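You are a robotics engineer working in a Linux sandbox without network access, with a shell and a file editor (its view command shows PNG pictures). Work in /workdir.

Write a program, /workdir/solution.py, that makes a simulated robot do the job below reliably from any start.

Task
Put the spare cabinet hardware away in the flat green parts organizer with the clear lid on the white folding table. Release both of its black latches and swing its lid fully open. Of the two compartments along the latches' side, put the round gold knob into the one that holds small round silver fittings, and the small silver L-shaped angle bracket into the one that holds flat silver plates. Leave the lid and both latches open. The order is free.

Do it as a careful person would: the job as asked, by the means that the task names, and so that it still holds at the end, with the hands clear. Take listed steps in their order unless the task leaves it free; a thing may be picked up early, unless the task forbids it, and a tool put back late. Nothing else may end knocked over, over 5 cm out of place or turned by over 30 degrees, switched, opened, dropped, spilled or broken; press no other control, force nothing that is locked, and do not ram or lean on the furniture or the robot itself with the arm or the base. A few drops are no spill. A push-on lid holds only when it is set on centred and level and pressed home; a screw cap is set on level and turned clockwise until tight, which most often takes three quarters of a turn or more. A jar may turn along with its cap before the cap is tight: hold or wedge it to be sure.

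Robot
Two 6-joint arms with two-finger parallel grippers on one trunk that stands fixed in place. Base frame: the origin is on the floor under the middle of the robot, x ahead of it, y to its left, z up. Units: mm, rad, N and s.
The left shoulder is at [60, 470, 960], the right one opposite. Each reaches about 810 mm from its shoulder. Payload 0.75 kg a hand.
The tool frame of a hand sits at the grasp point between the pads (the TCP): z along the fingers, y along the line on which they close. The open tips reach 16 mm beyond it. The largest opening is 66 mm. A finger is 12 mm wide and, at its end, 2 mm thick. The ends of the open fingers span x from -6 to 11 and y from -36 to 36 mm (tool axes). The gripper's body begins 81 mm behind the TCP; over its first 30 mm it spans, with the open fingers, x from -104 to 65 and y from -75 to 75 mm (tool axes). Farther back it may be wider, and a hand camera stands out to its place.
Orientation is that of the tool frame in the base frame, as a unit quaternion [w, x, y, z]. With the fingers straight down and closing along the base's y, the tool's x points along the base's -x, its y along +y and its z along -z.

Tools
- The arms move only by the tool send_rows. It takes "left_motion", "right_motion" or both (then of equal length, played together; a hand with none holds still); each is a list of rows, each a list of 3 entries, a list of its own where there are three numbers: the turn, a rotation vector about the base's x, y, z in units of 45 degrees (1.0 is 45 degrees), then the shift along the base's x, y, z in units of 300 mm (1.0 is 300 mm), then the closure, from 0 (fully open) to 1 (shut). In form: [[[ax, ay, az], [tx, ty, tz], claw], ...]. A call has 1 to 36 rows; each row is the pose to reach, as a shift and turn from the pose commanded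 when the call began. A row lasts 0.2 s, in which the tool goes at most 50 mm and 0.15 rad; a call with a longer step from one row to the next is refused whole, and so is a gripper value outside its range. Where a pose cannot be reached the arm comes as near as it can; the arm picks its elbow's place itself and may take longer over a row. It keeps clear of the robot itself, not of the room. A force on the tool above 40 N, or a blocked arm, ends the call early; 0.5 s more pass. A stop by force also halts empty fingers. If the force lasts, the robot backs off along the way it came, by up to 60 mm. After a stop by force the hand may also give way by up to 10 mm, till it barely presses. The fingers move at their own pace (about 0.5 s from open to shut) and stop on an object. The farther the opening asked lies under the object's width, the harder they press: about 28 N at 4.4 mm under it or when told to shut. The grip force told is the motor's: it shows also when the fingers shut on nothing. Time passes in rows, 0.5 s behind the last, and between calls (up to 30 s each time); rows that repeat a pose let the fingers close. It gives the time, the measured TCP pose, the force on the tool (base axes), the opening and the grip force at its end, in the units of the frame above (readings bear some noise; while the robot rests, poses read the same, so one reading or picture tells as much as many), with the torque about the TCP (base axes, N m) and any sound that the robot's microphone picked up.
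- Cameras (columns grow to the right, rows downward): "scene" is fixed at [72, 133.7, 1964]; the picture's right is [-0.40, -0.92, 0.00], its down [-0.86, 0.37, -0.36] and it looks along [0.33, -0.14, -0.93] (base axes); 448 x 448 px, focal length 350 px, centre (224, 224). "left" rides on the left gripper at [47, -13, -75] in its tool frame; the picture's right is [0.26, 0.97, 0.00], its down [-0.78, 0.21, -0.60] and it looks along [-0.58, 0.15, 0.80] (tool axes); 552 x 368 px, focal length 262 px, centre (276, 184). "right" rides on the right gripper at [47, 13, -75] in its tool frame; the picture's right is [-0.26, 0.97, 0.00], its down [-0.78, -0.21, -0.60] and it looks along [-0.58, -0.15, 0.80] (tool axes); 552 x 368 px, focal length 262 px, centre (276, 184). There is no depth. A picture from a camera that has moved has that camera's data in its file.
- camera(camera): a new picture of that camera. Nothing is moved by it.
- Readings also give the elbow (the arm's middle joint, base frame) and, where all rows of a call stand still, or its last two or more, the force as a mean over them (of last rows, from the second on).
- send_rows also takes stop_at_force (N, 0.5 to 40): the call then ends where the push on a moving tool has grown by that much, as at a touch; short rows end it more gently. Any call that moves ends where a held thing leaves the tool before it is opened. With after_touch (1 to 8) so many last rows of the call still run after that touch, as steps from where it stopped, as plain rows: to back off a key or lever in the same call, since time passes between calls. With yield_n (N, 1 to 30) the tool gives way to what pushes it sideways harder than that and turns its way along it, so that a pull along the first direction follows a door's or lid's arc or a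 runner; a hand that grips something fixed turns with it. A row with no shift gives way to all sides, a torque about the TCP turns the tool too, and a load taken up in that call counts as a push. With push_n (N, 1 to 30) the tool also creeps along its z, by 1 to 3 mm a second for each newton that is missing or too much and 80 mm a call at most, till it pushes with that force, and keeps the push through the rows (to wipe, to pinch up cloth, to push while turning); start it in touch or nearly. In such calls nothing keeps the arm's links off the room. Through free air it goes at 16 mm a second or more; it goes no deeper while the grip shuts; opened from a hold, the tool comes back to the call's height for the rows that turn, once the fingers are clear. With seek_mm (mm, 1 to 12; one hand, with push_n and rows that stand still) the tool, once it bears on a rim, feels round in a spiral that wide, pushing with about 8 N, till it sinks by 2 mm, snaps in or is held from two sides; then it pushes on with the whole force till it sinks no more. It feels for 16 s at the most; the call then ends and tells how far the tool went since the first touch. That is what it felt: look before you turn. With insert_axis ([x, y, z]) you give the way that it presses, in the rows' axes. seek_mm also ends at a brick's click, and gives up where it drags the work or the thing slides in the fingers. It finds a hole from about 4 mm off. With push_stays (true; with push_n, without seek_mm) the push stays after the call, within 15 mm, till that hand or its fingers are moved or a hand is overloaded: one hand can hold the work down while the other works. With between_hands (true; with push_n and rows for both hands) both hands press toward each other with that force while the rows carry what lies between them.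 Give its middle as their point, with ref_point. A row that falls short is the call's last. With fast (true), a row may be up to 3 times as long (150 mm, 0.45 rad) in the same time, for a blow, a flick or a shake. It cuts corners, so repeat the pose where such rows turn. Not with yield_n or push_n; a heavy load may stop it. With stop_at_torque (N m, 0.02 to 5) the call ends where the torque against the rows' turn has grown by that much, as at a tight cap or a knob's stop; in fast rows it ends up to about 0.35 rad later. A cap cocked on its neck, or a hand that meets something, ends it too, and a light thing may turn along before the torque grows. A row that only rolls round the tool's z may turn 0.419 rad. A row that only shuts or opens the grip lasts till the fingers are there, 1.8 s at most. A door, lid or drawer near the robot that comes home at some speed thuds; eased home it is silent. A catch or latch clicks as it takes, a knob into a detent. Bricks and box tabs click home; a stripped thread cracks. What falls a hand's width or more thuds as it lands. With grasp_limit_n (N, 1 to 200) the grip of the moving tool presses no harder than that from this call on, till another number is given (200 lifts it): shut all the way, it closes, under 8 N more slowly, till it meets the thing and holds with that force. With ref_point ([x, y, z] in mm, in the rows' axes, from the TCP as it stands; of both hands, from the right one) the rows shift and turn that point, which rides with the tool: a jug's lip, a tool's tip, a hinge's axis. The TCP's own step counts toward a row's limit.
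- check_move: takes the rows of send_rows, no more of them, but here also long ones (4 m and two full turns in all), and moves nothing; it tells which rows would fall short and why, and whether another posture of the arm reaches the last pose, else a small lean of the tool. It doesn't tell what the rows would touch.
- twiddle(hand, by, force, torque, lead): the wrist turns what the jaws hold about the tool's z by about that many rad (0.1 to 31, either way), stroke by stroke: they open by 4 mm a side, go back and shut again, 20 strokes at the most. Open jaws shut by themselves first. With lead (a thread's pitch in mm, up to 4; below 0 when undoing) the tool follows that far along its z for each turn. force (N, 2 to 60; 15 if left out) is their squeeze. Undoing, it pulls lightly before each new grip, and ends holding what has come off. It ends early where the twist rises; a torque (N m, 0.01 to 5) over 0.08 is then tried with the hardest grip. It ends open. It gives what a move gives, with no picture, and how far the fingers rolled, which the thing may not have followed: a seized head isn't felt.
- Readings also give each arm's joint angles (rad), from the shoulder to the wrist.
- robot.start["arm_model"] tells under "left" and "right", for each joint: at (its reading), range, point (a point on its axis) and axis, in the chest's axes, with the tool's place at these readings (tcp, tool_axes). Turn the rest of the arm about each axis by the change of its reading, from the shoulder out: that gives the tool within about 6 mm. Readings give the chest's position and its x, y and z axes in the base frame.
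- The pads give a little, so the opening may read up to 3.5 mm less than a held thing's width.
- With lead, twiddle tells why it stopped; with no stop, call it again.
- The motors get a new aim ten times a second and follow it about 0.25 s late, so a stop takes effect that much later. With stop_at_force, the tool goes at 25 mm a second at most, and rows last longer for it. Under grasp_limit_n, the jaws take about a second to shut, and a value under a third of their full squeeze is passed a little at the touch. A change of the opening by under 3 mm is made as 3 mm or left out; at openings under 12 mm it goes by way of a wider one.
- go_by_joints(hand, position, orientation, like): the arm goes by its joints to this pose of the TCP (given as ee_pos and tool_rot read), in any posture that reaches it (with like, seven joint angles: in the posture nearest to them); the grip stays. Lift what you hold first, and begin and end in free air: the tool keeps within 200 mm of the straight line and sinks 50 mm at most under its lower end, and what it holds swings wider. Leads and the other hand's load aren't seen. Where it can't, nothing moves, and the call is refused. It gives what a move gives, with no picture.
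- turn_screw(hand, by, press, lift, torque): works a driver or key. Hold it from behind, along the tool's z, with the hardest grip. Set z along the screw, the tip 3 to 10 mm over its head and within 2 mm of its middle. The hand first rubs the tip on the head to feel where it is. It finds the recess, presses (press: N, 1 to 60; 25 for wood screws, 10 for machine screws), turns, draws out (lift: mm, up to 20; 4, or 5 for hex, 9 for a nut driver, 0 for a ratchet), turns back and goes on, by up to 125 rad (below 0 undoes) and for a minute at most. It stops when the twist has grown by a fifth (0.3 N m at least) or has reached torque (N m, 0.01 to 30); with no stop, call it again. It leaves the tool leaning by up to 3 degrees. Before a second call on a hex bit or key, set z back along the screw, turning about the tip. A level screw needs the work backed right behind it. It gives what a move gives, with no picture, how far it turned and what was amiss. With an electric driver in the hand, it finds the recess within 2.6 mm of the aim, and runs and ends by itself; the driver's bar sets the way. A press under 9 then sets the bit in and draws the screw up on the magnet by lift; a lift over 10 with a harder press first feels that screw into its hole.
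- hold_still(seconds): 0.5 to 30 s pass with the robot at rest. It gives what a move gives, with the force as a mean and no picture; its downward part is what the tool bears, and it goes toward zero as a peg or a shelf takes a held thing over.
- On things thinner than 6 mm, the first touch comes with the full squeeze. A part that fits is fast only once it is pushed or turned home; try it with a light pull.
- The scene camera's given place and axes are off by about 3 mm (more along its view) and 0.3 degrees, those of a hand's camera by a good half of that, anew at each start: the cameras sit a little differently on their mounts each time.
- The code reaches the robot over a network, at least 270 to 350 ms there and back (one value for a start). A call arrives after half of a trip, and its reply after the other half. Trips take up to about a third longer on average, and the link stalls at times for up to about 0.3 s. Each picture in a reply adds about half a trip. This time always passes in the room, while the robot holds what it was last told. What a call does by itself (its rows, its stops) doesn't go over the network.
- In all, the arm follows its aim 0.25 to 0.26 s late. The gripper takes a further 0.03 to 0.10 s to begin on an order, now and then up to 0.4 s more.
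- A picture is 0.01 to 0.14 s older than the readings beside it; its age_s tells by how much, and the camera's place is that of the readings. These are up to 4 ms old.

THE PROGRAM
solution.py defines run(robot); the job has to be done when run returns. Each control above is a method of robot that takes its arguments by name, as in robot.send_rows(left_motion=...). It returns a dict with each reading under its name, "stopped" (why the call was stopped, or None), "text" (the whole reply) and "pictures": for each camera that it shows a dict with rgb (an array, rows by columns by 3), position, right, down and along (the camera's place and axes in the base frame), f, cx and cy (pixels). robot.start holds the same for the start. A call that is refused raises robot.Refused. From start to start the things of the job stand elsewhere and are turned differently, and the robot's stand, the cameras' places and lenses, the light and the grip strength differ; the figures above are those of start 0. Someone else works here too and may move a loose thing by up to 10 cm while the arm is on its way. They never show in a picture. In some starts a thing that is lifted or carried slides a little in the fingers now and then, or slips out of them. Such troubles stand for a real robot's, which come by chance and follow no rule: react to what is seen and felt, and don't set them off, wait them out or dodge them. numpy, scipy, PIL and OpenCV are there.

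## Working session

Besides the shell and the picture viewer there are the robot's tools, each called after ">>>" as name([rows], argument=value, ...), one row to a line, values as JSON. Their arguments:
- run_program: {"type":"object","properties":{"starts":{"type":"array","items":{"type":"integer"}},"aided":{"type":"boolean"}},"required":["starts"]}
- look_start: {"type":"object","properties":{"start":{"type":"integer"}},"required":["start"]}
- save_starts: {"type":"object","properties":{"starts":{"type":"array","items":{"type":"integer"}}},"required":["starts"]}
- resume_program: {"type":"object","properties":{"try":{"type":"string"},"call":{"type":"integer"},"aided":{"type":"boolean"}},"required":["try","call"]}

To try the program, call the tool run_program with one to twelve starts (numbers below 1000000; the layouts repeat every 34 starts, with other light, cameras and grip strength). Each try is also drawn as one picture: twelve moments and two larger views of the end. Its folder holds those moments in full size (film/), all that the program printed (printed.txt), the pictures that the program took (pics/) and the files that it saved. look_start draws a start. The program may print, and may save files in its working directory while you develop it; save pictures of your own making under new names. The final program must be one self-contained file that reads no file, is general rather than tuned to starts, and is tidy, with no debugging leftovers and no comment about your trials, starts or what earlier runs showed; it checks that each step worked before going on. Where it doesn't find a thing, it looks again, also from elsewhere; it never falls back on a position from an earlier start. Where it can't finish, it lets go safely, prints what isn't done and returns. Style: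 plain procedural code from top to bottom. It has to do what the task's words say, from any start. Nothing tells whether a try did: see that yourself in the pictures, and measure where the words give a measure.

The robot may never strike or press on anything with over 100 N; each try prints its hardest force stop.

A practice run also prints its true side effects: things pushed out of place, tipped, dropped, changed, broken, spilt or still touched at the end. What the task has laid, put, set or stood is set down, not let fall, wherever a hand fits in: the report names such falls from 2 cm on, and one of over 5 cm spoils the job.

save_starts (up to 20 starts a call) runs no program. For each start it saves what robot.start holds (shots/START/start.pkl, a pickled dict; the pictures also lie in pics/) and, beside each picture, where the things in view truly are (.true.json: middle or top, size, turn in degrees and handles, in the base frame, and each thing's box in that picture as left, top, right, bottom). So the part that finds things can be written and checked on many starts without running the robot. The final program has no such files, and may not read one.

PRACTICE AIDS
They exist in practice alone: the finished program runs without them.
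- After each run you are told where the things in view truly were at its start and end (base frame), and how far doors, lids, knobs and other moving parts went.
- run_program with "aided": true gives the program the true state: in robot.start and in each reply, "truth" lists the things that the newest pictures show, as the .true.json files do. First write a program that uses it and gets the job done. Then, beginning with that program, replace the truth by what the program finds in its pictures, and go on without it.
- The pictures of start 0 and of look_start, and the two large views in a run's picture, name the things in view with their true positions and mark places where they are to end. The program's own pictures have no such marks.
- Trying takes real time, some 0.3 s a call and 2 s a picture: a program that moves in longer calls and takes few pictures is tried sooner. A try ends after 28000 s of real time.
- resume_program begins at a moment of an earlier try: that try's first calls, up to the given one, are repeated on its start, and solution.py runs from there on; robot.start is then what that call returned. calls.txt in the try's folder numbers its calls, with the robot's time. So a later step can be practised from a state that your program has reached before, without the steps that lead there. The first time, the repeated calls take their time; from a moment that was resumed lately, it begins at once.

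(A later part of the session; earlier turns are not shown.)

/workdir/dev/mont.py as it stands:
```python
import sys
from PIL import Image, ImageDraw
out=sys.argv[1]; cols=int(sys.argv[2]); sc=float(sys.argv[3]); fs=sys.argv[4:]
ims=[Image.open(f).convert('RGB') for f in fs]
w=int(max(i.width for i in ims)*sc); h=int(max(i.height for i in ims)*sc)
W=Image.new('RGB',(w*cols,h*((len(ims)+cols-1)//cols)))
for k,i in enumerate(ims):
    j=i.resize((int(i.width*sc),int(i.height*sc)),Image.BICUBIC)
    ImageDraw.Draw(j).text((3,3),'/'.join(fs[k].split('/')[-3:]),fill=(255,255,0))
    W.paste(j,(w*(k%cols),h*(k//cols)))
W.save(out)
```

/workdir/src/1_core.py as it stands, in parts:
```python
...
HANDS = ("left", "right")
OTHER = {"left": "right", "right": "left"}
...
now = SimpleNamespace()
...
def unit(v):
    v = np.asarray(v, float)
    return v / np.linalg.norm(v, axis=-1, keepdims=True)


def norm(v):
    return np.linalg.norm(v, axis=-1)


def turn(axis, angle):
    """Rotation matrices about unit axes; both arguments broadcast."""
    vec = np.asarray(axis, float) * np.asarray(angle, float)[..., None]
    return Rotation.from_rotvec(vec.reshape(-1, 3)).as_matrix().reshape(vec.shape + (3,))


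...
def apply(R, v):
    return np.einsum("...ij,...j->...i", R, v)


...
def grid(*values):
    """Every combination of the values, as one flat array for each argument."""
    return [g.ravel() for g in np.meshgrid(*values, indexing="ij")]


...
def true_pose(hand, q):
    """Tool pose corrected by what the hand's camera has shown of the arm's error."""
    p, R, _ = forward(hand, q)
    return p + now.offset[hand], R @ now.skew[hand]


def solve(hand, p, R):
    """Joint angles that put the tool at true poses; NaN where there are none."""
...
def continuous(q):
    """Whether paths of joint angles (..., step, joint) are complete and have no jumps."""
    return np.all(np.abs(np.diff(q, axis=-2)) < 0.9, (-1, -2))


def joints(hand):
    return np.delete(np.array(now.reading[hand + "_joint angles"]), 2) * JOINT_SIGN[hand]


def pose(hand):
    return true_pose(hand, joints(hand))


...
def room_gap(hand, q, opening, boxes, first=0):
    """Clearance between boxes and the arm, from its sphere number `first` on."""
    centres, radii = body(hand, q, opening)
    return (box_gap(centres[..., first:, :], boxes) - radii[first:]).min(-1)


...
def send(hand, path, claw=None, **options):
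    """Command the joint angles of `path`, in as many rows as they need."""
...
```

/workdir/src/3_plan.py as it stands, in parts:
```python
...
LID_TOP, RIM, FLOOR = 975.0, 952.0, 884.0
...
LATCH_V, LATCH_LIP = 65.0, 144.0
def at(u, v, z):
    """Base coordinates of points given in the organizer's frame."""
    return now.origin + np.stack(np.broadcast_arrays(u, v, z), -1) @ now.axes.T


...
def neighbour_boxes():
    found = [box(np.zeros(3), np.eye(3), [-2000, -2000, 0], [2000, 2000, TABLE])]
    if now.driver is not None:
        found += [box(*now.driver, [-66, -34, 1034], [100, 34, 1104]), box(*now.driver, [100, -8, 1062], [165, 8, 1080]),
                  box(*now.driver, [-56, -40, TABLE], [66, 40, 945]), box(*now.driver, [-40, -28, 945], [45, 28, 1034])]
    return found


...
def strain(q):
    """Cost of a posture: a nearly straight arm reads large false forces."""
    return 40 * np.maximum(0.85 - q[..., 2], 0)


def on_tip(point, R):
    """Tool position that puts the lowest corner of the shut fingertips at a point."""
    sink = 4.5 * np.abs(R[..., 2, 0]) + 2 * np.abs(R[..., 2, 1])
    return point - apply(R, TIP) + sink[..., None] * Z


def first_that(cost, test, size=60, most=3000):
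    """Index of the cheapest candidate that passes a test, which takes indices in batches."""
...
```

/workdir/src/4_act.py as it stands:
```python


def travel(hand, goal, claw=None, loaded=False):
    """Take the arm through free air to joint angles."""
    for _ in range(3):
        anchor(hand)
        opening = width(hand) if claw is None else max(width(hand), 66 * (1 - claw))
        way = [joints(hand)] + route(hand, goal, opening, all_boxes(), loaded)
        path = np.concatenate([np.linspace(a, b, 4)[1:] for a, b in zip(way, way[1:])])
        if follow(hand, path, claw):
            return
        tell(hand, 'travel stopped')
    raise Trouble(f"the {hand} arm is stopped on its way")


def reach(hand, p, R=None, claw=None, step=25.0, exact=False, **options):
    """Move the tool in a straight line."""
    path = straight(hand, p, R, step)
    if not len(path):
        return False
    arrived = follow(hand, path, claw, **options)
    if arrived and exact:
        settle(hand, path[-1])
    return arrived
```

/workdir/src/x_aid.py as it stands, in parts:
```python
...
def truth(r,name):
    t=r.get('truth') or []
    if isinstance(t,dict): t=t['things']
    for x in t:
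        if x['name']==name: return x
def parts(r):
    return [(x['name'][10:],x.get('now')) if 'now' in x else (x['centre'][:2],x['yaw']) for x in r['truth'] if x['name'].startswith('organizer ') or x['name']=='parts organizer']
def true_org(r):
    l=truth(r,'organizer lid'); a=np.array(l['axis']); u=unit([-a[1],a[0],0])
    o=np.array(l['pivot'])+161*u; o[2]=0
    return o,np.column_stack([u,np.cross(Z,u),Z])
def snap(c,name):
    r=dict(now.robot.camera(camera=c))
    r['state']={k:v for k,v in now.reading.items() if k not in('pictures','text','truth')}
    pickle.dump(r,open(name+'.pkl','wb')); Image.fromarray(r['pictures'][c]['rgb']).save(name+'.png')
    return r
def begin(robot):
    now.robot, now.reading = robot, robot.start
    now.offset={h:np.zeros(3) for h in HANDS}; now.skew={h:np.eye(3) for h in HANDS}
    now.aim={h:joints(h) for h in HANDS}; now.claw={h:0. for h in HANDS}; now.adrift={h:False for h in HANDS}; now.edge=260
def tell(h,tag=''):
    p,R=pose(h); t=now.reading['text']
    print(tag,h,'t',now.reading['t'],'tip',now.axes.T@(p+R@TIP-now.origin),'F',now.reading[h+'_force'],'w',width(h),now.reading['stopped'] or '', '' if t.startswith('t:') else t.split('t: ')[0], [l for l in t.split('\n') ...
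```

>>> run_program(starts=[25,19,9], aided=true)

```text
start 25: the program ran to its end; ended at 97 s after 71 calls; force stops 0; side effects: none; picture: runs/012_start25/film.png
truly, at the start (base frame, mm): organizer left latch middle [233.0, -51.0, 957.0], turned to 0.0 degrees (shut 0.0, open 60.0); organizer right latch middle [231.0, -181.0, 957.0], turned to 0.0 degrees (shut 0.0, open 60.0); organizer lid middle [390.0, -119.0, 970.0], turned to -0.0 degrees (shut 0.0, open 105.0); brass cabinet knob middle [405.0, 52.0, 893.0], turned -142.0 degrees; angle bracket middle [312.0, 73.0, 900.0], turned 115.0 degrees; impact driver middle [380.0, -450.0, 1018.0], turned 10.0 degrees; impact driver chuck middle [459.0, -436.0, 1071.0], turned to 0.0 degrees (shut 0.0, open 360.0); impact driver battery middle [385.0, -449.0, 908.0], turned 10.0 degrees; plinth clip pack middle [400.0, 440.0, 896.0], turned 0.0 degrees; green parts cup middle [320.0, 310.0, 935.0], turned -90.0 degrees; lid middle [550.0, -640.0, 1120.0], turned -90.0 degrees; cam fitting middle [305.0, 325.0, 890.0], turned -95.0 degrees; cam fitting middle [335.0, 325.0, 890.0], turned -93.0 degrees; twist drill bit middle [300.0, -620.0, 884.0], turned -90.0 degrees; cam fitting middle [304.0, 296.0, 890.0], turned -88.0 degrees; cam fitting middle [336.0, 294.0, 890.0], turned -93.0 degrees
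truly, at the end (base frame, mm): organizer left latch middle [211.0, -43.0, 948.0], turned to 44.6 degrees (shut 0.0, open 60.0); organizer right latch middle [204.0, -173.0, 941.0], turned to 60.0 degrees (shut 0.0, open 60.0); organizer lid middle [420.0, -111.0, 1048.0], turned to 29.6 degrees (shut 0.0, open 105.0); brass cabinet knob middle [405.0, 52.0, 893.0], turned -142.0 degrees; organizer's front right compartment top [316.0, -166.0, 884.0], turned -89.0 degrees; angle bracket middle [312.0, 73.0, 900.0], turned 115.0 degrees; organizer's front left compartment top [317.0, -52.0, 884.0], turned -89.0 degrees; hinge mounting plate middle [286.0, -76.0, 889.0], turned -89.0 degrees; hinge mounting plate middle [286.0, -27.0, 889.0], turned -91.0 degrees; hinge mounting plate middle [348.0, -77.0, 889.0], turned -92.0 degrees; parts organizer middle [389.0, -110.0, 916.0], turned -91.0 degrees; hinge mounting plate middle [349.0, -28.0, 889.0], turned -86.0 degrees; door damper middle [439.0, -49.0, 891.0], turned -87.0 degrees; plinth clip pack middle [400.0, 440.0, 896.0], turned 0.0 degrees; green parts cup middle [320.0, 310.0, 935.0], turned -90.0 degrees; door damper middle [502.0, -51.0, 891.0], turned -89.0 degrees
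truly, parts that move: organizer left latch turns from 0 (shut) to 60 (open) degrees: 0 at the start, 0 to 44.6 on the way, 44.6 at the end; organizer right latch turns from 0 (shut) to 60 (open) degrees: 0 at the start, 0 to 60 on the way, 60 at the end; organizer lid turns from 0 (shut) to 105 (open) degrees: -0 at the start, -0 to 29.6 on the way, 29.6 at the end; impact driver chuck turns from 0 (shut) to 360 (open) degrees: 0 at the start, 0 to 0 on the way, 0 at the end; open hinge carton front flap turns from 0 (shut) to 120 (open) degrees: 61.5 at the start, 61.5 to 61.5 on the way, 61.5 at the end; impact driver direction switch slides from 0 (shut) to 7 (open) mm: 0 at the start, 0 to 0 on the way, 0 at the end; impact driver trigger slides from 0 (shut) to 8 (open) mm: -0 at the start, -0 to -0 on the way, -0 at the end
[('left latch', 23.0), ('right latch', 60.0), ('lid', -0.0), ([383.0, -111.0], -91.0)]
40 left t 60.2 tip [170.3 -64.4 975.4] F [4.4, -11.6, 2.5] w 0.0   
       holder [-79.  -51.5 974. ] [2.2, 0.8, 24.6] 
50 left t 61.4 tip [180.7 -64.2 975.3] F [3.7, -11.6, 3.4] w 0.0   
       holder [-79.  -51.5 974. ] [0.4, 0.7, 23.7] 
60 left t 62.7 tip [190.8 -65.4 975.1] F [2.4, -6.0, 0.5] w 0.0   
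       holder [-79.3 -51.7 974.2] [0.2, 0.2, 22.0] [('left latch', 44.5), ('right latch', 60.0), ('lid', -0.0), ([383.0, -111.0], -91.0)]
70 left t 64.6 tip [201.3 -63.4 977.3] F [2.2, -8.6, 2.1] w 0.0   
       holder [-79.  -51.9 973.8] [6.4, 4.7, 25.5] 
80 left t 65.8 tip [210.3 -63.7 978.2] F [5.1, -12.7, 4.2] w 0.0   
       holder [-79.3 -52.1 974. ] [5.0, 3.8, 24.6] 
90 left t 67.0 tip [220.3 -63.4 978.5] F [3.8, -11.6, 3.7] w 0.0   
       holder [-78.9 -51.8 974.4] [3.5, 3.5, 24.6] [('left latch', 44.5), ('right latch', 60.0), ('lid', -0.0), ([383.0, -111.0], -91.0)]
100 left t 68.8 tip [229.8 -63.2 980. ] F [3.5, -9.4, 4.4] w 0.0   
       holder [-79.3 -52.  974.6] [2.1, 2.0, 23.9] 
110 left t 70.1 tip [240.8 -63.8 980.4] F [3.7, -10.0, 3.9] w 0.0   
       holder [-79.1 -51.9 974.2] [2.1, 1.0, 23.6] 
120 left t 71.4 tip [251.  -64.3 981.3] F [0.6, -3.1, 2.9] w 0.0   
       holder [-79.1 -51.9 974.2] [2.0, 2.0, 22.9] [('left latch', 44.5), ('right latch', 60.0), ('lid', -0.0), ([383.0, -111.0], -91.0)]
up left t 73.5 tip [ 250.3  -64.2 1030.2] F [-7.4, 22.0, -9.6] w 0.0   
up right t 74.7 tip [-79.3 -52.1 975.2] F [-15.0, -12.8, -4.3] w 0.0   
anchored right t 75.7 tip [-79.1 -52.1 974.8] F [-3.5, -3.7, 1.5] w 0.0   
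[ -2. -17.  -2.   4.  -7.  -3.]
s-1 [('left latch', 44.5), ('right latch', 60.0), ('lid', -0.0), ([384.0, -110.0], -91.0)]
right [ 1.  -0.  -0.2]
under right t 89.0 tip [157.7   0.2 945. ] F [-4.0, 11.9, -5.7] w 0.0   
4 right t 90.2 tip [ 150.5   -2.7 1008.7] F [-0.5, -0.3, -9.1] w 0.0   
[('left latch', 44.5), ('right latch', 60.0), ('lid', 10.3), ([389.0, -110.0], -91.0)]
6 right t 92.0 tip [ 138.6    0.8 1060.7] F [-1.4, 0.0, -10.2] w 0.0   
[('left latch', 44.6), ('right latch', 60.0), ('lid', 19.3), ([389.0, -110.0], -91.0)]
8 right t 93.9 tip [ 114.3   -0.4 1112. ] F [-2.6, 0.2, -8.3] w 0.0   
[('left latch', 44.6), ('right latch', 60.0), ('lid', 29.5), ([389.0, -110.0], -91.0)]
lowered right t 96.1 tip [ 146.1    1.7 1033. ] F [1.7, 1.9, 4.1] w 0.0   
[('left latch', 44.6), ('right latch', 60.0), ('lid', 29.6), ([389.0, -110.0], -91.0)]

start 19: the program ran to its end; ended at 100 s after 72 calls; force stops 0; side effects: parts cup was pushed out of place; organizer was pushed out of place; picture: runs/012_start19/film.png
truly, at the start (base frame, mm): organizer left latch middle [465.0, 127.0, 957.0], turned to 0.0 degrees (shut 0.0, open 60.0); organizer right latch middle [335.0, 127.0, 957.0], turned to 0.0 degrees (shut 0.0, open 60.0); organizer lid middle [400.0, -31.0, 970.0], turned to -0.0 degrees (shut 0.0, open 105.0); brass cabinet knob middle [408.0, 229.0, 893.0], turned -102.0 degrees; organizer's front right compartment top [343.0, 43.0, 884.0], turned -178.0 degrees; angle bracket middle [326.0, 179.0, 900.0], turned 173.0 degrees; organizer's front left compartment top [457.0, 43.0, 884.0], turned -178.0 degrees; green parts cup middle [370.0, 460.0, 935.0], turned -90.0 degrees; impact driver middle [430.0, -300.0, 1018.0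], turned 10.0 degrees; cam fitting middle [355.0, 475.0, 890.0], turned -95.0 degrees; cam fitting middle [354.0, 446.0, 890.0], turned -88.0 degrees; twist drill bit middle [350.0, -470.0, 884.0], turned -90.0 degrees; cam fitting middle [385.0, 475.0, 890.0], turned -93.0 degrees; cam fitting middle [386.0, 444.0, 890.0], turned -93.0 degrees; impact driver chuck middle [509.0, -286.0, 1071.0], turned to 0.0 degrees (shut 0.0, open 360.0); carpenter pencil middle [367.0, 380.0, 883.0], turned 0.0 degrees
truly, at the end (base frame, mm): organizer left latch middle [435.0, 217.0, 957.0], turned to 0.0 degrees (shut 0.0, open 60.0); organizer right latch middle [303.0, 217.0, 941.0], turned to 60.0 degrees (shut 0.0, open 60.0); organizer lid middle [404.0, 49.0, 970.0], turned to -0.0 degrees (shut 0.0, open 105.0); organizer's front left compartment top [445.0, 133.0, 884.0], turned -166.0 degrees; hinge mounting plate middle [416.0, 158.0, 889.0], turned -166.0 degrees; cup hinge middle [400.0, 300.0, 888.0], turned -30.0 degrees; hinge mounting plate middle [464.0, 168.0, 889.0], turned -169.0 degrees; hinge mounting plate middle [429.0, 96.0, 889.0], turned -169.0 degrees; hinge mounting plate middle [477.0, 106.0, 889.0], turned -164.0 degrees; parts organizer middle [404.0, 51.0, 916.0], turned -168.0 degrees; carpenter pencil middle [368.0, 380.0, 883.0], turned 0.0 degrees; impact driver middle [430.0, -300.0, 1018.0], turned 10.0 degrees; impact driver direction switch middle [441.0, -302.0, 1039.0], slid to 0.0 (shut 0.0, open 7.0); hinge leaflet middle [570.0, 255.0, 880.0], its own corners [[484.0, 290.0, 880.0], [511.0, 184.0, 880.0], [656.0, 220.0, 880.0], [629.0, 326.0, 881.0]], 100% lying open; hinge pack middle [540.0, 352.0, 893.0], turned 1.0 degrees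; twist drill bit middle [350.0, -470.0, 884.0], turned -90.0 degrees
truly, parts that move: organizer left latch turns from 0 (shut) to 60 (open) degrees: 0 at the start, 0 to 0.2 on the way, 0 at the end; organizer right latch turns from 0 (shut) to 60 (open) degrees: 0 at the start, 0 to 60 on the way, 60 at the end; organizer lid turns from 0 (shut) to 105 (open) degrees: -0 at the start, -0 to -0 on the way, -0 at the end; impact driver chuck turns from 0 (shut) to 360 (open) degrees: 0 at the start, 0 to 0 on the way, 0 at the end; impact driver trigger slides from 0 (shut) to 8 (open) mm: -0 at the start, -0 to -0 on the way, -0 at the end; impact driver direction switch slides from 0 (shut) to 7 (open) mm: 0 at the start, 0 to 0 on the way, 0 at the end
), ([395.0, -14.0], -178.0)]
40 left t 58.9 tip [145.8 -54.5 973.8] F [1.5, -15.1, 9.1] w 0.0   
       holder [-119.9  -49.7  975.9] [11.1, 13.9, 24.9] 
50 left t 60.1 tip [151.6 -51.5 973.7] F [-5.2, -12.4, 7.8] w 0.0   
       holder [-115.2  -47.1  976.4] [9.0, 17.8, 24.3] 
60 left t 61.9 tip [156.8 -50.5 974.4] F [5.6, -8.0, 2.8] w 0.0   
       holder [-116.1  -47.9  976.4] [2.3, 1.2, 0.8] [('left latch', 0.0), ('right latch', 60.0), ('lid', -0.0)]
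70 left t 63.8 tip [166.6 -50.  974.7] F [6.2, -7.9, 1.3] w 0.0   
       holder [-116.1  -47.9  976.4] [1.2, -0.4, 1.3] 
80 left t 65.0 tip [174.1 -49.5 974.9] F [13.9, -17.0, 7.6] w 0.0   
       holder [-115.9  -48.3  976.5] [0.8, -0.1, 1.2] 
90 left t 66.2 tip [184.2 -49.1 975.8] F [13.8, -17.0, 9.1] w 0.0   
       holder [-115.7  -48.1  976.5] [0.9, 0.3, 0.9] [('left latch', 0.0), ('right latch', 60.0), ('lid', -0.0)]
100 left t 68.1 tip [193.6 -48.8 975.1] F [11.0, -17.0, 7.2] w 0.0   
       holder [-115.7  -48.1  976.5] [0.4, 0.0, 0.5] 
110 left t 69.5 tip [205.  -49.  976.4] F [5.6, -9.5, -0.2] w 0.0   
       holder [-115.7  -48.1  976.5] [0.8, -0.7, 0.4] 
120 left t 70.8 tip [214.  -50.6 976.9] F [11.4, -15.4, 6.6] w 0.0   
       holder [-115.7  -48.1  976.5] [-0.3, -0.4, 1.9] [('left latch', 0.0), ('right latch', 60.0), ('lid', -0.0), ([403.0, 51.0], -168.0)]
up left t 72.6 tip [ 203.2  -52.6 1045.4] F [-14.2, 12.2, -8.7] w 0.0   
up right t 74.1 tip [-108.9  -56.7 1003.4] F [-8.0, -5.1, -9.6] w 0.0   
anchored right t 75.1 tip [-108.4  -57.4 1004.1] F [7.6, 7.9, 7.1] w 0.0   
[ -2. -13.  -7.   4.   4.  -3.]
s-1 [('left latch', 0.0), ('right latch', 60.0), ('lid', -0.0)]
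left [ 0.1 -1.  -0.2]
under left t 92.1 tip [157.9  -3.1 978.9] F [11.1, -4.0, -7.2] w 0.0 stopped in row 2 (left hand): the arm was blocked (hand on something outside); the commanded pose is now the measured one  
4 left t 93.4 tip [ 153.5    1.4 1029.5] F [1.8, 1.2, -9.4] w 0.0   
[('left latch', 0.0), ('right latch', 60.0), ('lid', -0.0), ([404.0, 51.0], -168.0)]
6 left t 95.2 tip [ 137.8    2.4 1082.2] F [1.2, 1.6, -8.1] w 0.0   
[('left latch', 0.0), ('right latch', 60.0), ('lid', -0.0), ([404.0, 51.0], -168.0)]
8 left t 97.1 tip [ 115.2    2.4 1132.3] F [3.4, 0.8, -7.8] w 0.0   
[('left latch', 0.0), ('right latch', 60.0), ('lid', -0.0), ([404.0, 51.0], -168.0)]
lowered left t 99.4 tip [ 148.7    6.1 1050.6] F [0.3, -2.0, 5.1] w 0.0   
[('left latch', 0.0), ('right latch', 60.0), ('lid', -0.0), ([404.0, 51.0], -168.0)]

start 9: the program ran to its end; ended at 87 s after 62 calls; force stops 1, the hardest at 40 N; side effects: none; picture: runs/012_start9/film.png
truly, at the start (base frame, mm): organizer left latch middle [543.0, 87.0, 957.0], turned to 0.0 degrees (shut 0.0, open 60.0); organizer right latch middle [415.0, 70.0, 957.0], turned to 0.0 degrees (shut 0.0, open 60.0); organizer lid middle [500.0, -78.0, 970.0], turned to -0.0 degrees (shut 0.0, open 105.0); brass cabinet knob middle [473.0, 177.0, 893.0], turned -84.0 degrees; angle bracket middle [405.0, 159.0, 900.0], turned 152.0 degrees; organizer's front left compartment top [546.0, 3.0, 884.0], turned -171.0 degrees; impact driver middle [480.0, -350.0, 1018.0], turned 10.0 degrees; green parts cup middle [420.0, 410.0, 935.0], turned -90.0 degrees; twist drill bit middle [400.0, -520.0, 884.0], turned -90.0 degrees; cam fitting middle [404.0, 396.0, 890.0], turned -88.0 degrees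; cam fitting middle [435.0, 425.0, 890.0], turned -93.0 degrees; impact driver chuck middle [559.0, -336.0, 1071.0], turned to 0.0 degrees (shut 0.0, open 360.0); cam fitting middle [436.0, 394.0, 890.0], turned -93.0 degrees; carpenter pencil middle [417.0, 330.0, 883.0], turned 0.0 degrees; impact driver battery middle [485.0, -349.0, 908.0], turned 10.0 degrees; plinth clip pack middle [500.0, 540.0, 896.0], turned 0.0 degrees
truly, at the end (base frame, mm): organizer left latch middle [509.0, 120.0, 957.0], turned to 4.4 degrees (shut 0.0, open 60.0); organizer right latch middle [378.0, 109.0, 949.0], turned to 41.7 degrees (shut 0.0, open 60.0); organizer lid middle [481.0, -51.0, 970.0], turned to -0.0 degrees (shut 0.0, open 105.0); organizer's front right compartment top [409.0, 8.0, 884.0], turned -165.0 degrees; organizer's front left compartment top [520.0, 34.0, 884.0], turned -165.0 degrees; cam fitting middle [425.0, 42.0, 890.0], turned -162.0 degrees; hinge mounting plate middle [491.0, 58.0, 889.0], turned -165.0 degrees; hinge mounting plate middle [539.0, 70.0, 889.0], turned -168.0 degrees; cup hinge middle [450.0, 250.0, 888.0], turned -30.0 degrees; hinge mounting plate middle [505.0, -3.0, 889.0], turned -168.0 degrees; hinge mounting plate middle [553.0, 8.0, 889.0], turned -163.0 degrees; parts organizer middle [481.0, -49.0, 916.0], turned -167.0 degrees; hinge leaflet middle [620.0, 205.0, 880.0], its own corners [[534.0, 240.0, 880.0], [561.0, 134.0, 880.0], [706.0, 170.0, 880.0], [679.0, 276.0, 881.0]], 100% lying open; impact driver middle [480.0, -350.0, 1018.0], turned 10.0 degrees; impact driver direction switch middle [491.0, -352.0, 1039.0], slid to 0.0 (shut 0.0, open 7.0); carpenter pencil middle [418.0, 330.0, 883.0], turned 0.0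 degrees
truly, parts that move: organizer left latch turns from 0 (shut) to 60 (open) degrees: 0 at the start, 0 to 4.4 on the way, 4.4 at the end; organizer right latch turns from 0 (shut) to 60 (open) degrees: 0 at the start, 0 to 41.7 on the way, 41.7 at the end; organizer lid turns from 0 (shut) to 105 (open) degrees: -0 at the start, -0 to -0 on the way, -0 at the end; impact driver chuck turns from 0 (shut) to 360 (open) degrees: 0 at the start, 0 to 0 on the way, 0 at the end; impact driver battery release catch turns from 0 (shut) to 14 (open) degrees: -0 at the start, -0 to -0 on the way, -0 at the end; impact driver direction switch slides from 0 (shut) to 7 (open) mm: 0 at the start, 0 to 0 on the way, 0 at the end; impact driver trigger slides from 0 (shut) to 8 (open) mm: -0 at the start, -0 to -0 on the way, -0 at the end

side -1 left 37.5 -6.419150401009096 (np.int64(-130), np.int64(-50)) 20.00000000000001
hover right t 40.7 tip [-131.4  -51.7 1003.1] F [-20.6, -11.3, -6.0] w 0.0   
hover left t 42.7 tip [ 128.5  -65.2 1007.3] F [-15.9, 18.1, -4.9] w 0.0   
low right t 43.9 tip [-131.2  -50.8  974.9] F [24.3, 13.0, 7.0] w 0.0   
press right t 46.3 tip [-131.9  -51.3  975.7] F [10.6, 5.9, 20.8] w 0.0   
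low left t 49.4 tip [129.  -64.5 987.5] F [-2.0, 4.7, -7.2] w 0.0   
down left t 51.1 tip [127.7 -63.8 979.8] F [3.9, -8.6, 20.2] w 0.0   
20 left t 52.4 tip [135.8 -60.1 979.8] F [9.5, -13.9, 13.1] w 0.0   
       holder [-128.   -52.4  975.2] [7.8, 5.4, 24.7] 
30 left t 53.6 tip [141.4 -56.9 980.2] F [9.9, -15.7, 12.9] w 0.0   
       holder [-122.1  -52.4  974.9] [8.5, 8.5, 23.6] [('left latch', 0.1), ('lid', -0.0), ([487.0, -55.0], -167.0)]
40 left t 55.4 tip [148.1 -53.2 979.9] F [8.5, -17.0, 12.6] w 0.0   
       holder [-116.5  -52.1  976.5] [9.8, 11.7, 24.4] 
50 left t 56.6 tip [153.3 -50.3 979.3] F [7.6, -18.4, 11.9] w 0.0   
       holder [-111.4  -50.8  976.2] [6.9, 13.8, 21.5] 
60 left t 58.0 tip [160.6 -50.2 981.2] F [0.3, -1.4, 1.3] w 0.0 stopped in row 2 (left hand): the force on the tool passed its limit at 40 N (the readings are from after the stop); the commanded pose is now the measured one  
       holder [-106.3  -49.   975.7] [-2.9, -1.5, -0.6] [('left latch', 4.4), ('lid', -0.0), ([478.0, -40.0], -166.0)]
up left t 59.9 tip [ 159.1  -49.3 1030.7] F [-14.3, 20.9, -7.5] w 0.0   
up right t 61.3 tip [-100.8  -58.8 1005.4] F [-12.1, -8.3, -7.4] w 0.0   
anchored right t 62.3 tip [-100.5  -58.7 1006. ] F [6.2, 4.0, 5.4] w 0.0   
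[ -2. -13.  -7.   2.   0.  -3.]
s-1 [('left latch', 4.4), ('right latch', 41.6), ('lid', -0.0), ([478.0, -40.0], -165.0)]
left [ 0.1 -1.  -0.2]
under left t 79.1 tip [156.3  -5.1 963.4] F [-12.1, 10.3, 13.0] w 0.9   
4 left t 80.5 tip [ 151.     0.9 1006. ] F [0.5, 0.9, -8.3] w 0.0   
[('left latch', 4.4), ('right latch', 41.7), ('lid', -0.0), ([481.0, -49.0], -167.0)]
6 left t 82.3 tip [ 135.5   -0.8 1060. ] F [1.0, 0.8, -7.8] w 0.0   
[('left latch', 4.4), ('right latch', 41.7), ('lid', -0.0), ([481.0, -49.0], -167.0)]
8 left t 84.1 tip [ 113.8   -2.7 1109.7] F [1.8, 0.6, -7.0] w 0.0   
[('left latch', 4.4), ('right latch', 41.7), ('lid', -0.0), ([481.0, -49.0], -167.0)]
lowered left t 86.2 tip [ 148.5    0.7 1030.2] F [0.9, -2.5, 5.0] w 0.0   
[('left latch', 4.4), ('right latch', 41.7), ('lid', -0.0), ([481.0, -49.0], -167.0)]
```

```bash
cd /workdir; for s in 25 19 9; do echo == $s; grep -v '^ *holder.*\] $' runs/012_start$s/printed.txt | cut -c1-170 | head -$([ $s = 25 ] && echo 38 || echo 27); done; python3 dev/mont.py dev/m.png 3 0.7 runs/012_start19/film.png
```

```text
== 25
[('left latch', 0.0), ('right latch', 0.0), ('lid', -0.0)]
side 1 left 45.000000000000014 -6.556944621838423 (np.int64(-80), np.int64(75)) 0.0
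hover right t 4.8 tip [ -81.8   73.3 1006.3] F [-15.7, -11.5, -5.4] w 0.0   
hover left t 11.5 tip [131.5  63.8 999.6] F [8.8, -22.6, 3.9] w 0.0   
low right t 12.7 tip [-79.5  76.1 976.4] F [18.8, 12.0, 4.6] w 0.0   
press right t 15.2 tip [-79.6  77.2 972.6] F [7.7, 6.4, 23.1] w 0.0   
low left t 18.3 tip [129.4  65.2 988.6] F [-2.9, 8.0, 2.0] w 0.0   
down left t 19.9 tip [127.3  67.7 977.3] F [8.2, -19.5, 15.6] w 0.0   
20 left t 21.1 tip [133.5  64.5 977.6] F [5.6, -3.3, 10.6] w 0.0   
30 left t 22.4 tip [134.4  61.5 978.9] F [3.3, 8.8, 7.0] w 0.0   
       holder [-79.7  76.6 973.1] [3.1, 3.1, 23.7] [('left latch', 0.0), ('right latch', 0.1), ('lid', -0.0), ([388.0, -119.0], -91.0)]
40 left t 24.1 tip [135.2  59.3 979.6] F [10.9, -0.4, 8.3] w 0.0   
50 left t 25.4 tip [136.1  57.5 979. ] F [4.8, 14.5, 4.4] w 0.0   
60 left t 26.6 tip [138.5  56.5 979.5] F [12.3, 5.9, 6.6] w 0.0   
       holder [-77.2  74.7 973.8] [-0.9, 2.8, 24.2] [('left latch', 0.0), ('right latch', 0.2), ('lid', -0.0), ([386.0, -116.0], -91.0)]
70 left t 28.4 tip [140.2  55.  979. ] F [16.1, 5.9, 8.2] w 0.0   
80 left t 29.6 tip [141.6  53.5 979.9] F [16.2, 12.1, 6.4] w 0.0   
90 left t 30.9 tip [142.9  52.7 979.8] F [17.0, 16.2, 5.9] w 0.0   
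       holder [-73.5  71.6 972.9] [-5.4, 1.5, 23.9] [('left latch', 0.0), ('right latch', 0.3), ('lid', -0.0), ([382.0, -113.0], -91.0)]
100 left t 32.7 tip [144.1  51.5 980.6] F [23.1, 8.0, 7.7] w 0.0   
110 left t 33.9 tip [235.   63.6 959.9] F [-5.5, 13.4, 0.6] w 0.0   
120 left t 35.1 tip [245.1  64.1 961.3] F [-1.9, 7.2, 1.9] w 0.0   
       holder [-73.8  70.9 973.9] [-5.6, 2.8, 24.3] [('left latch', 0.0), ('right latch', 59.9), ('lid', -0.0), ([381.0, -112.0], -91.0)]
up left t 37.1 tip [ 243.8   64.5 1001.5] F [-0.6, 1.3, -9.4] w 0.0   
up right t 38.5 tip [-76.7  78.5 984.2] F [-16.0, -9.7, -6.3] w 0.0   
anchored right t 39.6 tip [-77.   78.3 984.5] F [-6.7, -4.5, -1.7] w 0.0   
[ -2. -15.  -5.   4.  -1.  -5.]
s1 [('left latch', 0.0), ('right latch', 60.0), ('lid', -0.0), ([382.0, -113.0], -91.0)]
side -1 left 15.000000000000018 -7.890242849308224 (np.int64(-80), np.int64(-50)) 20.00000000000001
hover right t 42.1 tip [ -80.4  -50.3 1003.3] F [-15.4, -14.3, -5.2] w 0.0   
hover left t 48.3 tip [ 129.8  -60.9 1008.7] F [0.2, -4.4, -5.7] w 0.0   
low right t 49.6 tip [-79.3 -49.2 975.4] F [16.1, 15.5, 4.3] w 0.0   
press right t 52.0 tip [-79.2 -49.2 973.9] F [5.0, 4.4, 18.5] w 0.0   
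low left t 54.2 tip [129.7 -64.7 984.3] F [-1.2, 4.1, -9.3] w 0.0   
down left t 55.9 tip [130.1 -65.  974.1] F [8.8, -20.0, 9.9] w 0.0   
20 left t 57.1 tip [139.1 -65.4 974.6] F [15.2, -25.2, 7.7] w 0.0   
30 left t 58.3 tip [159.5 -64.  976. ] F [4.4, -10.5, 2.6] w 0.0   
       holder [-78.9 -51.4 973.4] [1.7, 0.7, 22.4] [('left latch', 23.0), ('right latch', 60.0), ('lid', -0.0), ([383.0, -111.0], -91.0)]
== 19
[('left latch', 0.0), ('right latch', 0.0), ('lid', -0.0)]
side 1 left 0.0 -6.0766485035016945e-15 (np.int64(-130), np.int64(75)) 0.0
hover right t 5.7 tip [-129.5   74.1 1007.8] F [-9.6, -11.9, -5.8] w 0.0   
hover left t 10.8 tip [ 129.6   66.4 1002.6] F [-1.7, -0.3, -7.8] w 0.0   
low right t 12.1 tip [-129.1   77.   979.2] F [3.9, 2.5, 6.8] w 0.0   
press right t 14.5 tip [-128.5   77.6  976.5] F [0.9, 1.3, 24.3] w 0.0   
low left t 17.8 tip [130.7  65.  981.6] F [-7.0, 11.8, -4.4] w 0.0   
down left t 19.3 tip [131.   66.5 972.1] F [6.3, -8.0, 20.3] w 0.0   
20 left t 20.5 tip [139.5  67.5 972.3] F [0.1, -7.3, 6.8] w 0.0   
30 left t 21.7 tip [144.   70.7 972.8] F [1.3, -14.7, 8.4] w 0.0   
       holder [-121.6   77.7  976.6] [3.2, 7.6, 22.5] [('left latch', 0.0), ('right latch', 0.2), ('lid', -0.0), ([398.0, -21.0], -179.0)]
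40 left t 23.6 tip [155.5  71.2 973.7] F [1.3, -14.2, 16.3] w 0.0   
50 left t 24.9 tip [165.3  70.6 973.6] F [8.0, -23.1, 19.7] w 0.0   
60 left t 26.2 tip [187.5  66.6 964.9] F [0.6, -2.6, 2.6] w 0.0   
       holder [-120.    77.9  976.5] [4.8, 11.5, 27.5] [('left latch', 0.0), ('right latch', 49.0), ('lid', -0.0), ([397.0, -18.0], -179.0)]
70 left t 28.1 tip [197.9  66.3 965.7] F [0.9, -2.8, 4.4] w 0.0   
80 left t 29.3 tip [206.2  65.8 963.3] F [4.3, -8.0, 4.6] w 0.0   
90 left t 30.7 tip [210.1  66.5 964.8] F [12.6, -24.9, 12.4] w 0.0   
       holder [-119.6   77.7  976.6] [2.9, 10.9, 25.3] [('left latch', 0.0), ('right latch', 60.0), ('lid', -0.0), ([397.0, -18.0], -179.0)]
100 left t 32.7 tip [228.2  65.  963.8] F [1.0, -0.1, 1.9] w 0.0   
110 left t 33.9 tip [238.5  64.8 960.4] F [5.0, -7.5, 1.6] w 0.0   
120 left t 35.2 tip [248.2  65.8 959.2] F [6.9, -9.6, 0.8] w 0.0   
       holder [-120.3   77.7  976.8] [2.4, 9.8, 26.0] [('left latch', 0.0), ('right latch', 60.0), ('lid', -0.0), ([397.0, -18.0], -179.0)]
up left t 37.3 tip [ 247.8   64.  1012.4] F [0.9, -1.2, -7.8] w 0.0   
up right t 38.5 tip [-122.9   75.8 1009.8] F [-1.9, -1.3, -8.9] w 0.0   
anchored right t 39.6 tip [-122.5   76.1 1011.3] F [-1.1, -1.9, -0.7] w 0.0   
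[ -2. -13.  -4.   2.  -3.  -3.]
== 9
[('left latch', 0.0), ('right latch', 0.0), ('lid', -0.0)]
side 1 left 15.000000000000018 -9.260373897708881 (np.int64(-130), np.int64(75)) 0.0
hover right t 5.7 tip [-129.2   76.  1004. ] F [0.8, 0.2, 3.6] w 0.0   
hover left t 11.2 tip [133.1  66.7 998. ] F [2.5, -5.0, 5.1] w 0.0   
low right t 12.2 tip [-132.    75.1  978.4] F [4.3, 3.7, 5.6] w 0.0   
press right t 14.6 tip [-131.9   74.7  975.4] F [5.5, 5.5, 25.4] w 0.0   
low left t 16.6 tip [130.5  64.7 984.9] F [1.0, -2.4, -7.1] w 0.0   
down left t 18.3 tip [132.   66.5 976.5] F [11.6, -16.0, 10.2] w 0.0   
20 left t 19.5 tip [141.1  71.9 976.8] F [3.2, -11.5, -2.2] w 0.0   
30 left t 20.8 tip [147.3  76.2 977. ] F [2.5, -11.7, -5.4] w 0.0   
       holder [-118.1   75.5  976.1] [4.2, 12.2, 22.8] [('left latch', 0.0), ('right latch', 0.2), ('lid', -0.0)]
40 left t 22.9 tip [169.7  67.5 976.4] F [-3.6, 2.9, -3.6] w 0.0   
50 left t 24.1 tip [177.7  66.9 976.2] F [7.1, -9.8, 2.9] w 0.0   
60 left t 25.3 tip [189.6  66.7 975.9] F [3.4, -5.3, 1.2] w 0.0   
       holder [-115.2   76.4  975. ] [4.4, 13.1, 25.6] [('left latch', 0.0), ('right latch', 40.4), ('lid', -0.0), ([489.0, -56.0], -170.0)]
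70 left t 27.1 tip [201.   66.6 978.4] F [-10.4, 13.0, -6.1] w 0.0   
80 left t 28.3 tip [209.3  64.9 978.2] F [2.6, -4.8, 1.1] w 0.0   
90 left t 29.8 tip [218.9  65.7 977.2] F [6.2, -9.6, 2.6] w 0.0   
       holder [-115.2   76.5  975.9] [2.5, 12.0, 25.0] [('left latch', 0.0), ('right latch', 41.5), ('lid', -0.0), ([489.0, -57.0], -170.0)]
100 left t 31.6 tip [229.3  65.3 976. ] F [4.5, -6.8, 1.0] w 0.0   
110 left t 32.8 tip [238.4  65.5 975.8] F [7.0, -7.8, 1.8] w 0.0   
120 left t 34.0 tip [249.   66.1 972.9] F [9.5, -12.5, 1.4] w 0.0   
       holder [-116.2   76.2  975.6] [3.6, 12.7, 24.2] [('left latch', 0.0), ('right latch', 41.5), ('lid', -0.0), ([489.0, -57.0], -170.0)]
up left t 35.9 tip [ 249.2   66.2 1023.6] F [-12.7, 17.7, -6.6] w 0.0   
up right t 37.3 tip [-128.4   69.6 1001.5] F [0.2, 0.6, -7.7] w 0.0   
anchored right t 38.3 tip [-128.2   69.6 1002.1] F [-8.3, -4.0, -3.7] w 0.0   
[ -2. -13.  -7.   3.   0.  -3.]
```

View /workdir/runs/012_start19/film.png

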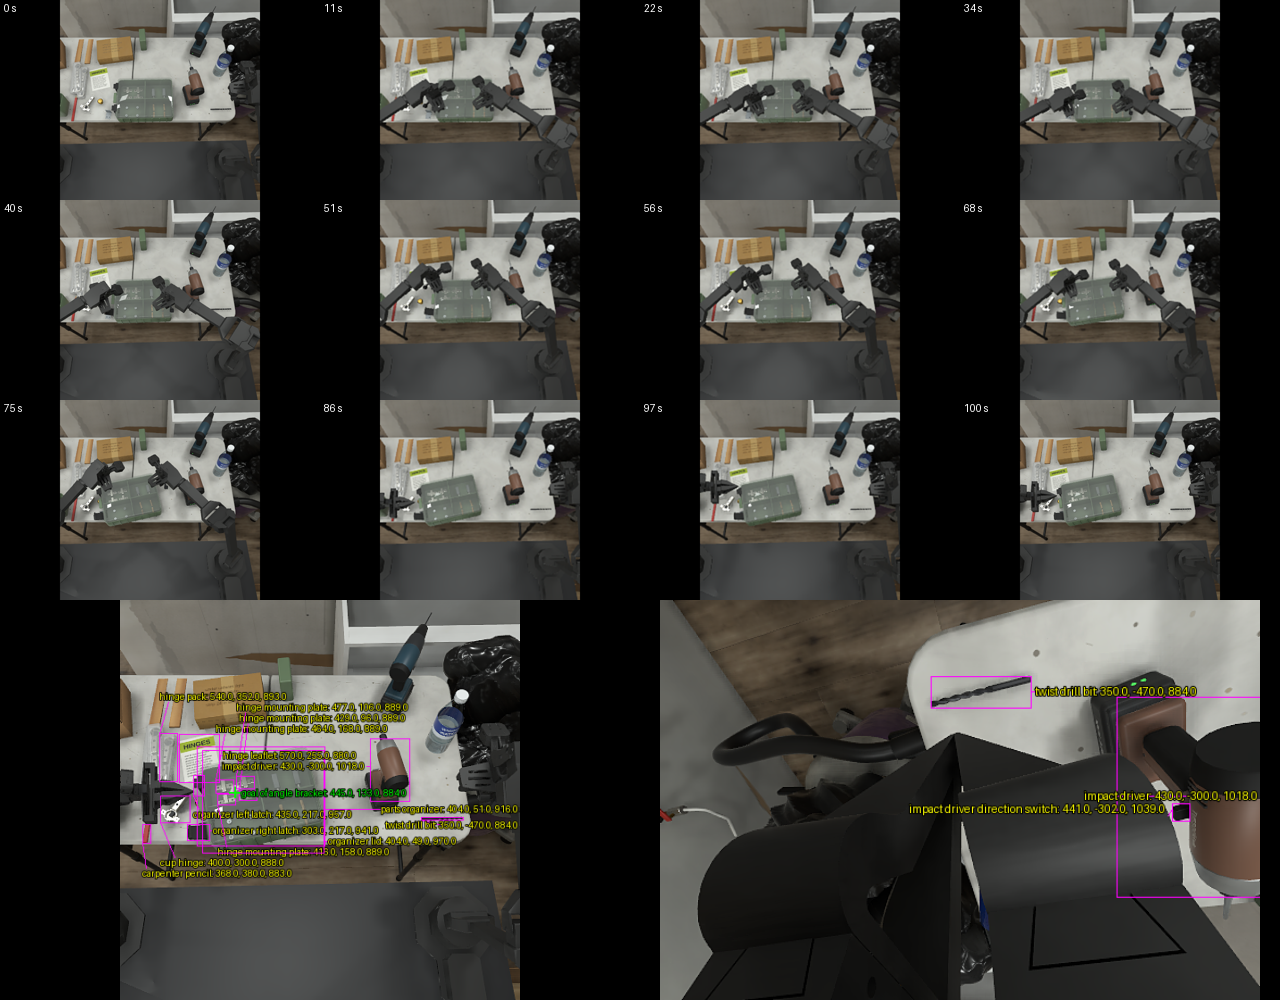

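```bash
cd /workdir/src; cat > /workdir/dev/e13.py <<'EOF'

def refresh(name):
    r=snap('scene',name); now.origin,now.axes=true_org(r); print(name,parts(r)); return r
def plan_spread(side,hand):
    heading,tilt,sense=grid(np.arange(-30,31,7.5),np.arange(-55,56,5),[0,1])
    way=apply(turn(Z,np.radians(heading)),now.axes[:,0])
    R=turn(way,np.radians(tilt))@np.stack([np.cross(way,-Z),way,0*way-Z],-1)@turn(Z,np.pi*sense)
    p=on_tip(at(LATCH_LIP,side*LATCH_V,LID_TOP)-13*way,R)
    q=solve(hand,np.stack([p+30*Z,p-15*Z,p+25*way],1),R[:,None])
    cost=0.4*np.abs(tilt)+0.02*heading**2+strain(q).max(1)+2*np.abs(q[:,0,5]-joints(hand)[5]); cost[~continuous(q)]=np.inf
    k=first_that(cost,lambda i:(room_gap(hand,q[i],40,neighbour_boxes()).min(1)>12))
    return None if k is None else SimpleNamespace(cost=cost[k],hand=hand,R=R[k],way=way[k],p=p[k],q=q[k],tilt=tilt[k],heading=heading[k])
def run(robot):
    begin(robot); r=robot.start
    now.origin,now.axes=true_org(r); now.unlatched={-1:False,1:False}; now.lid=0
    d=truth(r,'impact driver'); now.driver=(np.array(d['centre'][:2]+[0.]),turn(Z,np.radians(d['yaw']))) if d else None
    home={h:joints(h) for h in HANDS}
    for side in (1,-1):
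        ps=[p for p in (plan_spread(side,w) for w in HANDS) if p]
        if not ps: print('no plan'); continue
        p=min(ps,key=lambda p:p.cost); w=p.hand
        print('side',side,w,p.tilt,p.heading,p.q[1,2])
        if norm(joints(OTHER[w])-home[OTHER[w]])>0.1: travel(OTHER[w],home[OTHER[w]])
        travel(w,p.q[0],1); reach(w,p.p+8*Z,p.R,exact=True)
        send(w,[now.aim[w]]*8,push_n=24,push_stays=True,insert_axis=[0,0,-1]); tell(w,'press')
        p0,R0=true_pose(w,now.aim[w]); wr=p0-200*R0[:,2]; ax=unit(np.cross(R0[:,2],p.way))
        for op,a in ((22,2.5),(36,4),(66,6)):
            R1=turn(ax,np.radians(a))@R0
            send(w,[solve(w,wr+200*R1[:,2],R1)]*4,claw=1-op/66,push_n=24,push_stays=True,insert_axis=[0,0,-1]); tell(w,op)
            print('    grip',now.reading[w+'_grip_force'],'lean %.1f'%np.degrees(pose(w)[1][2,1]*np.sign(p.way@p.R[:,1])),parts(snap(w,'l%d_%d'%(side,op))) if op>30 else '')
            if now.reading['stopped']: break
        send(w,[solve(w,true_pose(w,now.aim[w])[0]+70*Z,R1)]); tell(w,'up')
        now.unlatched[side]=True
    refresh('end')
EOF
cat 1_core.py 3_plan.py 4_act.py x_aid.py ../dev/e13.py > ../solution.py
```

```text
(no output)
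```

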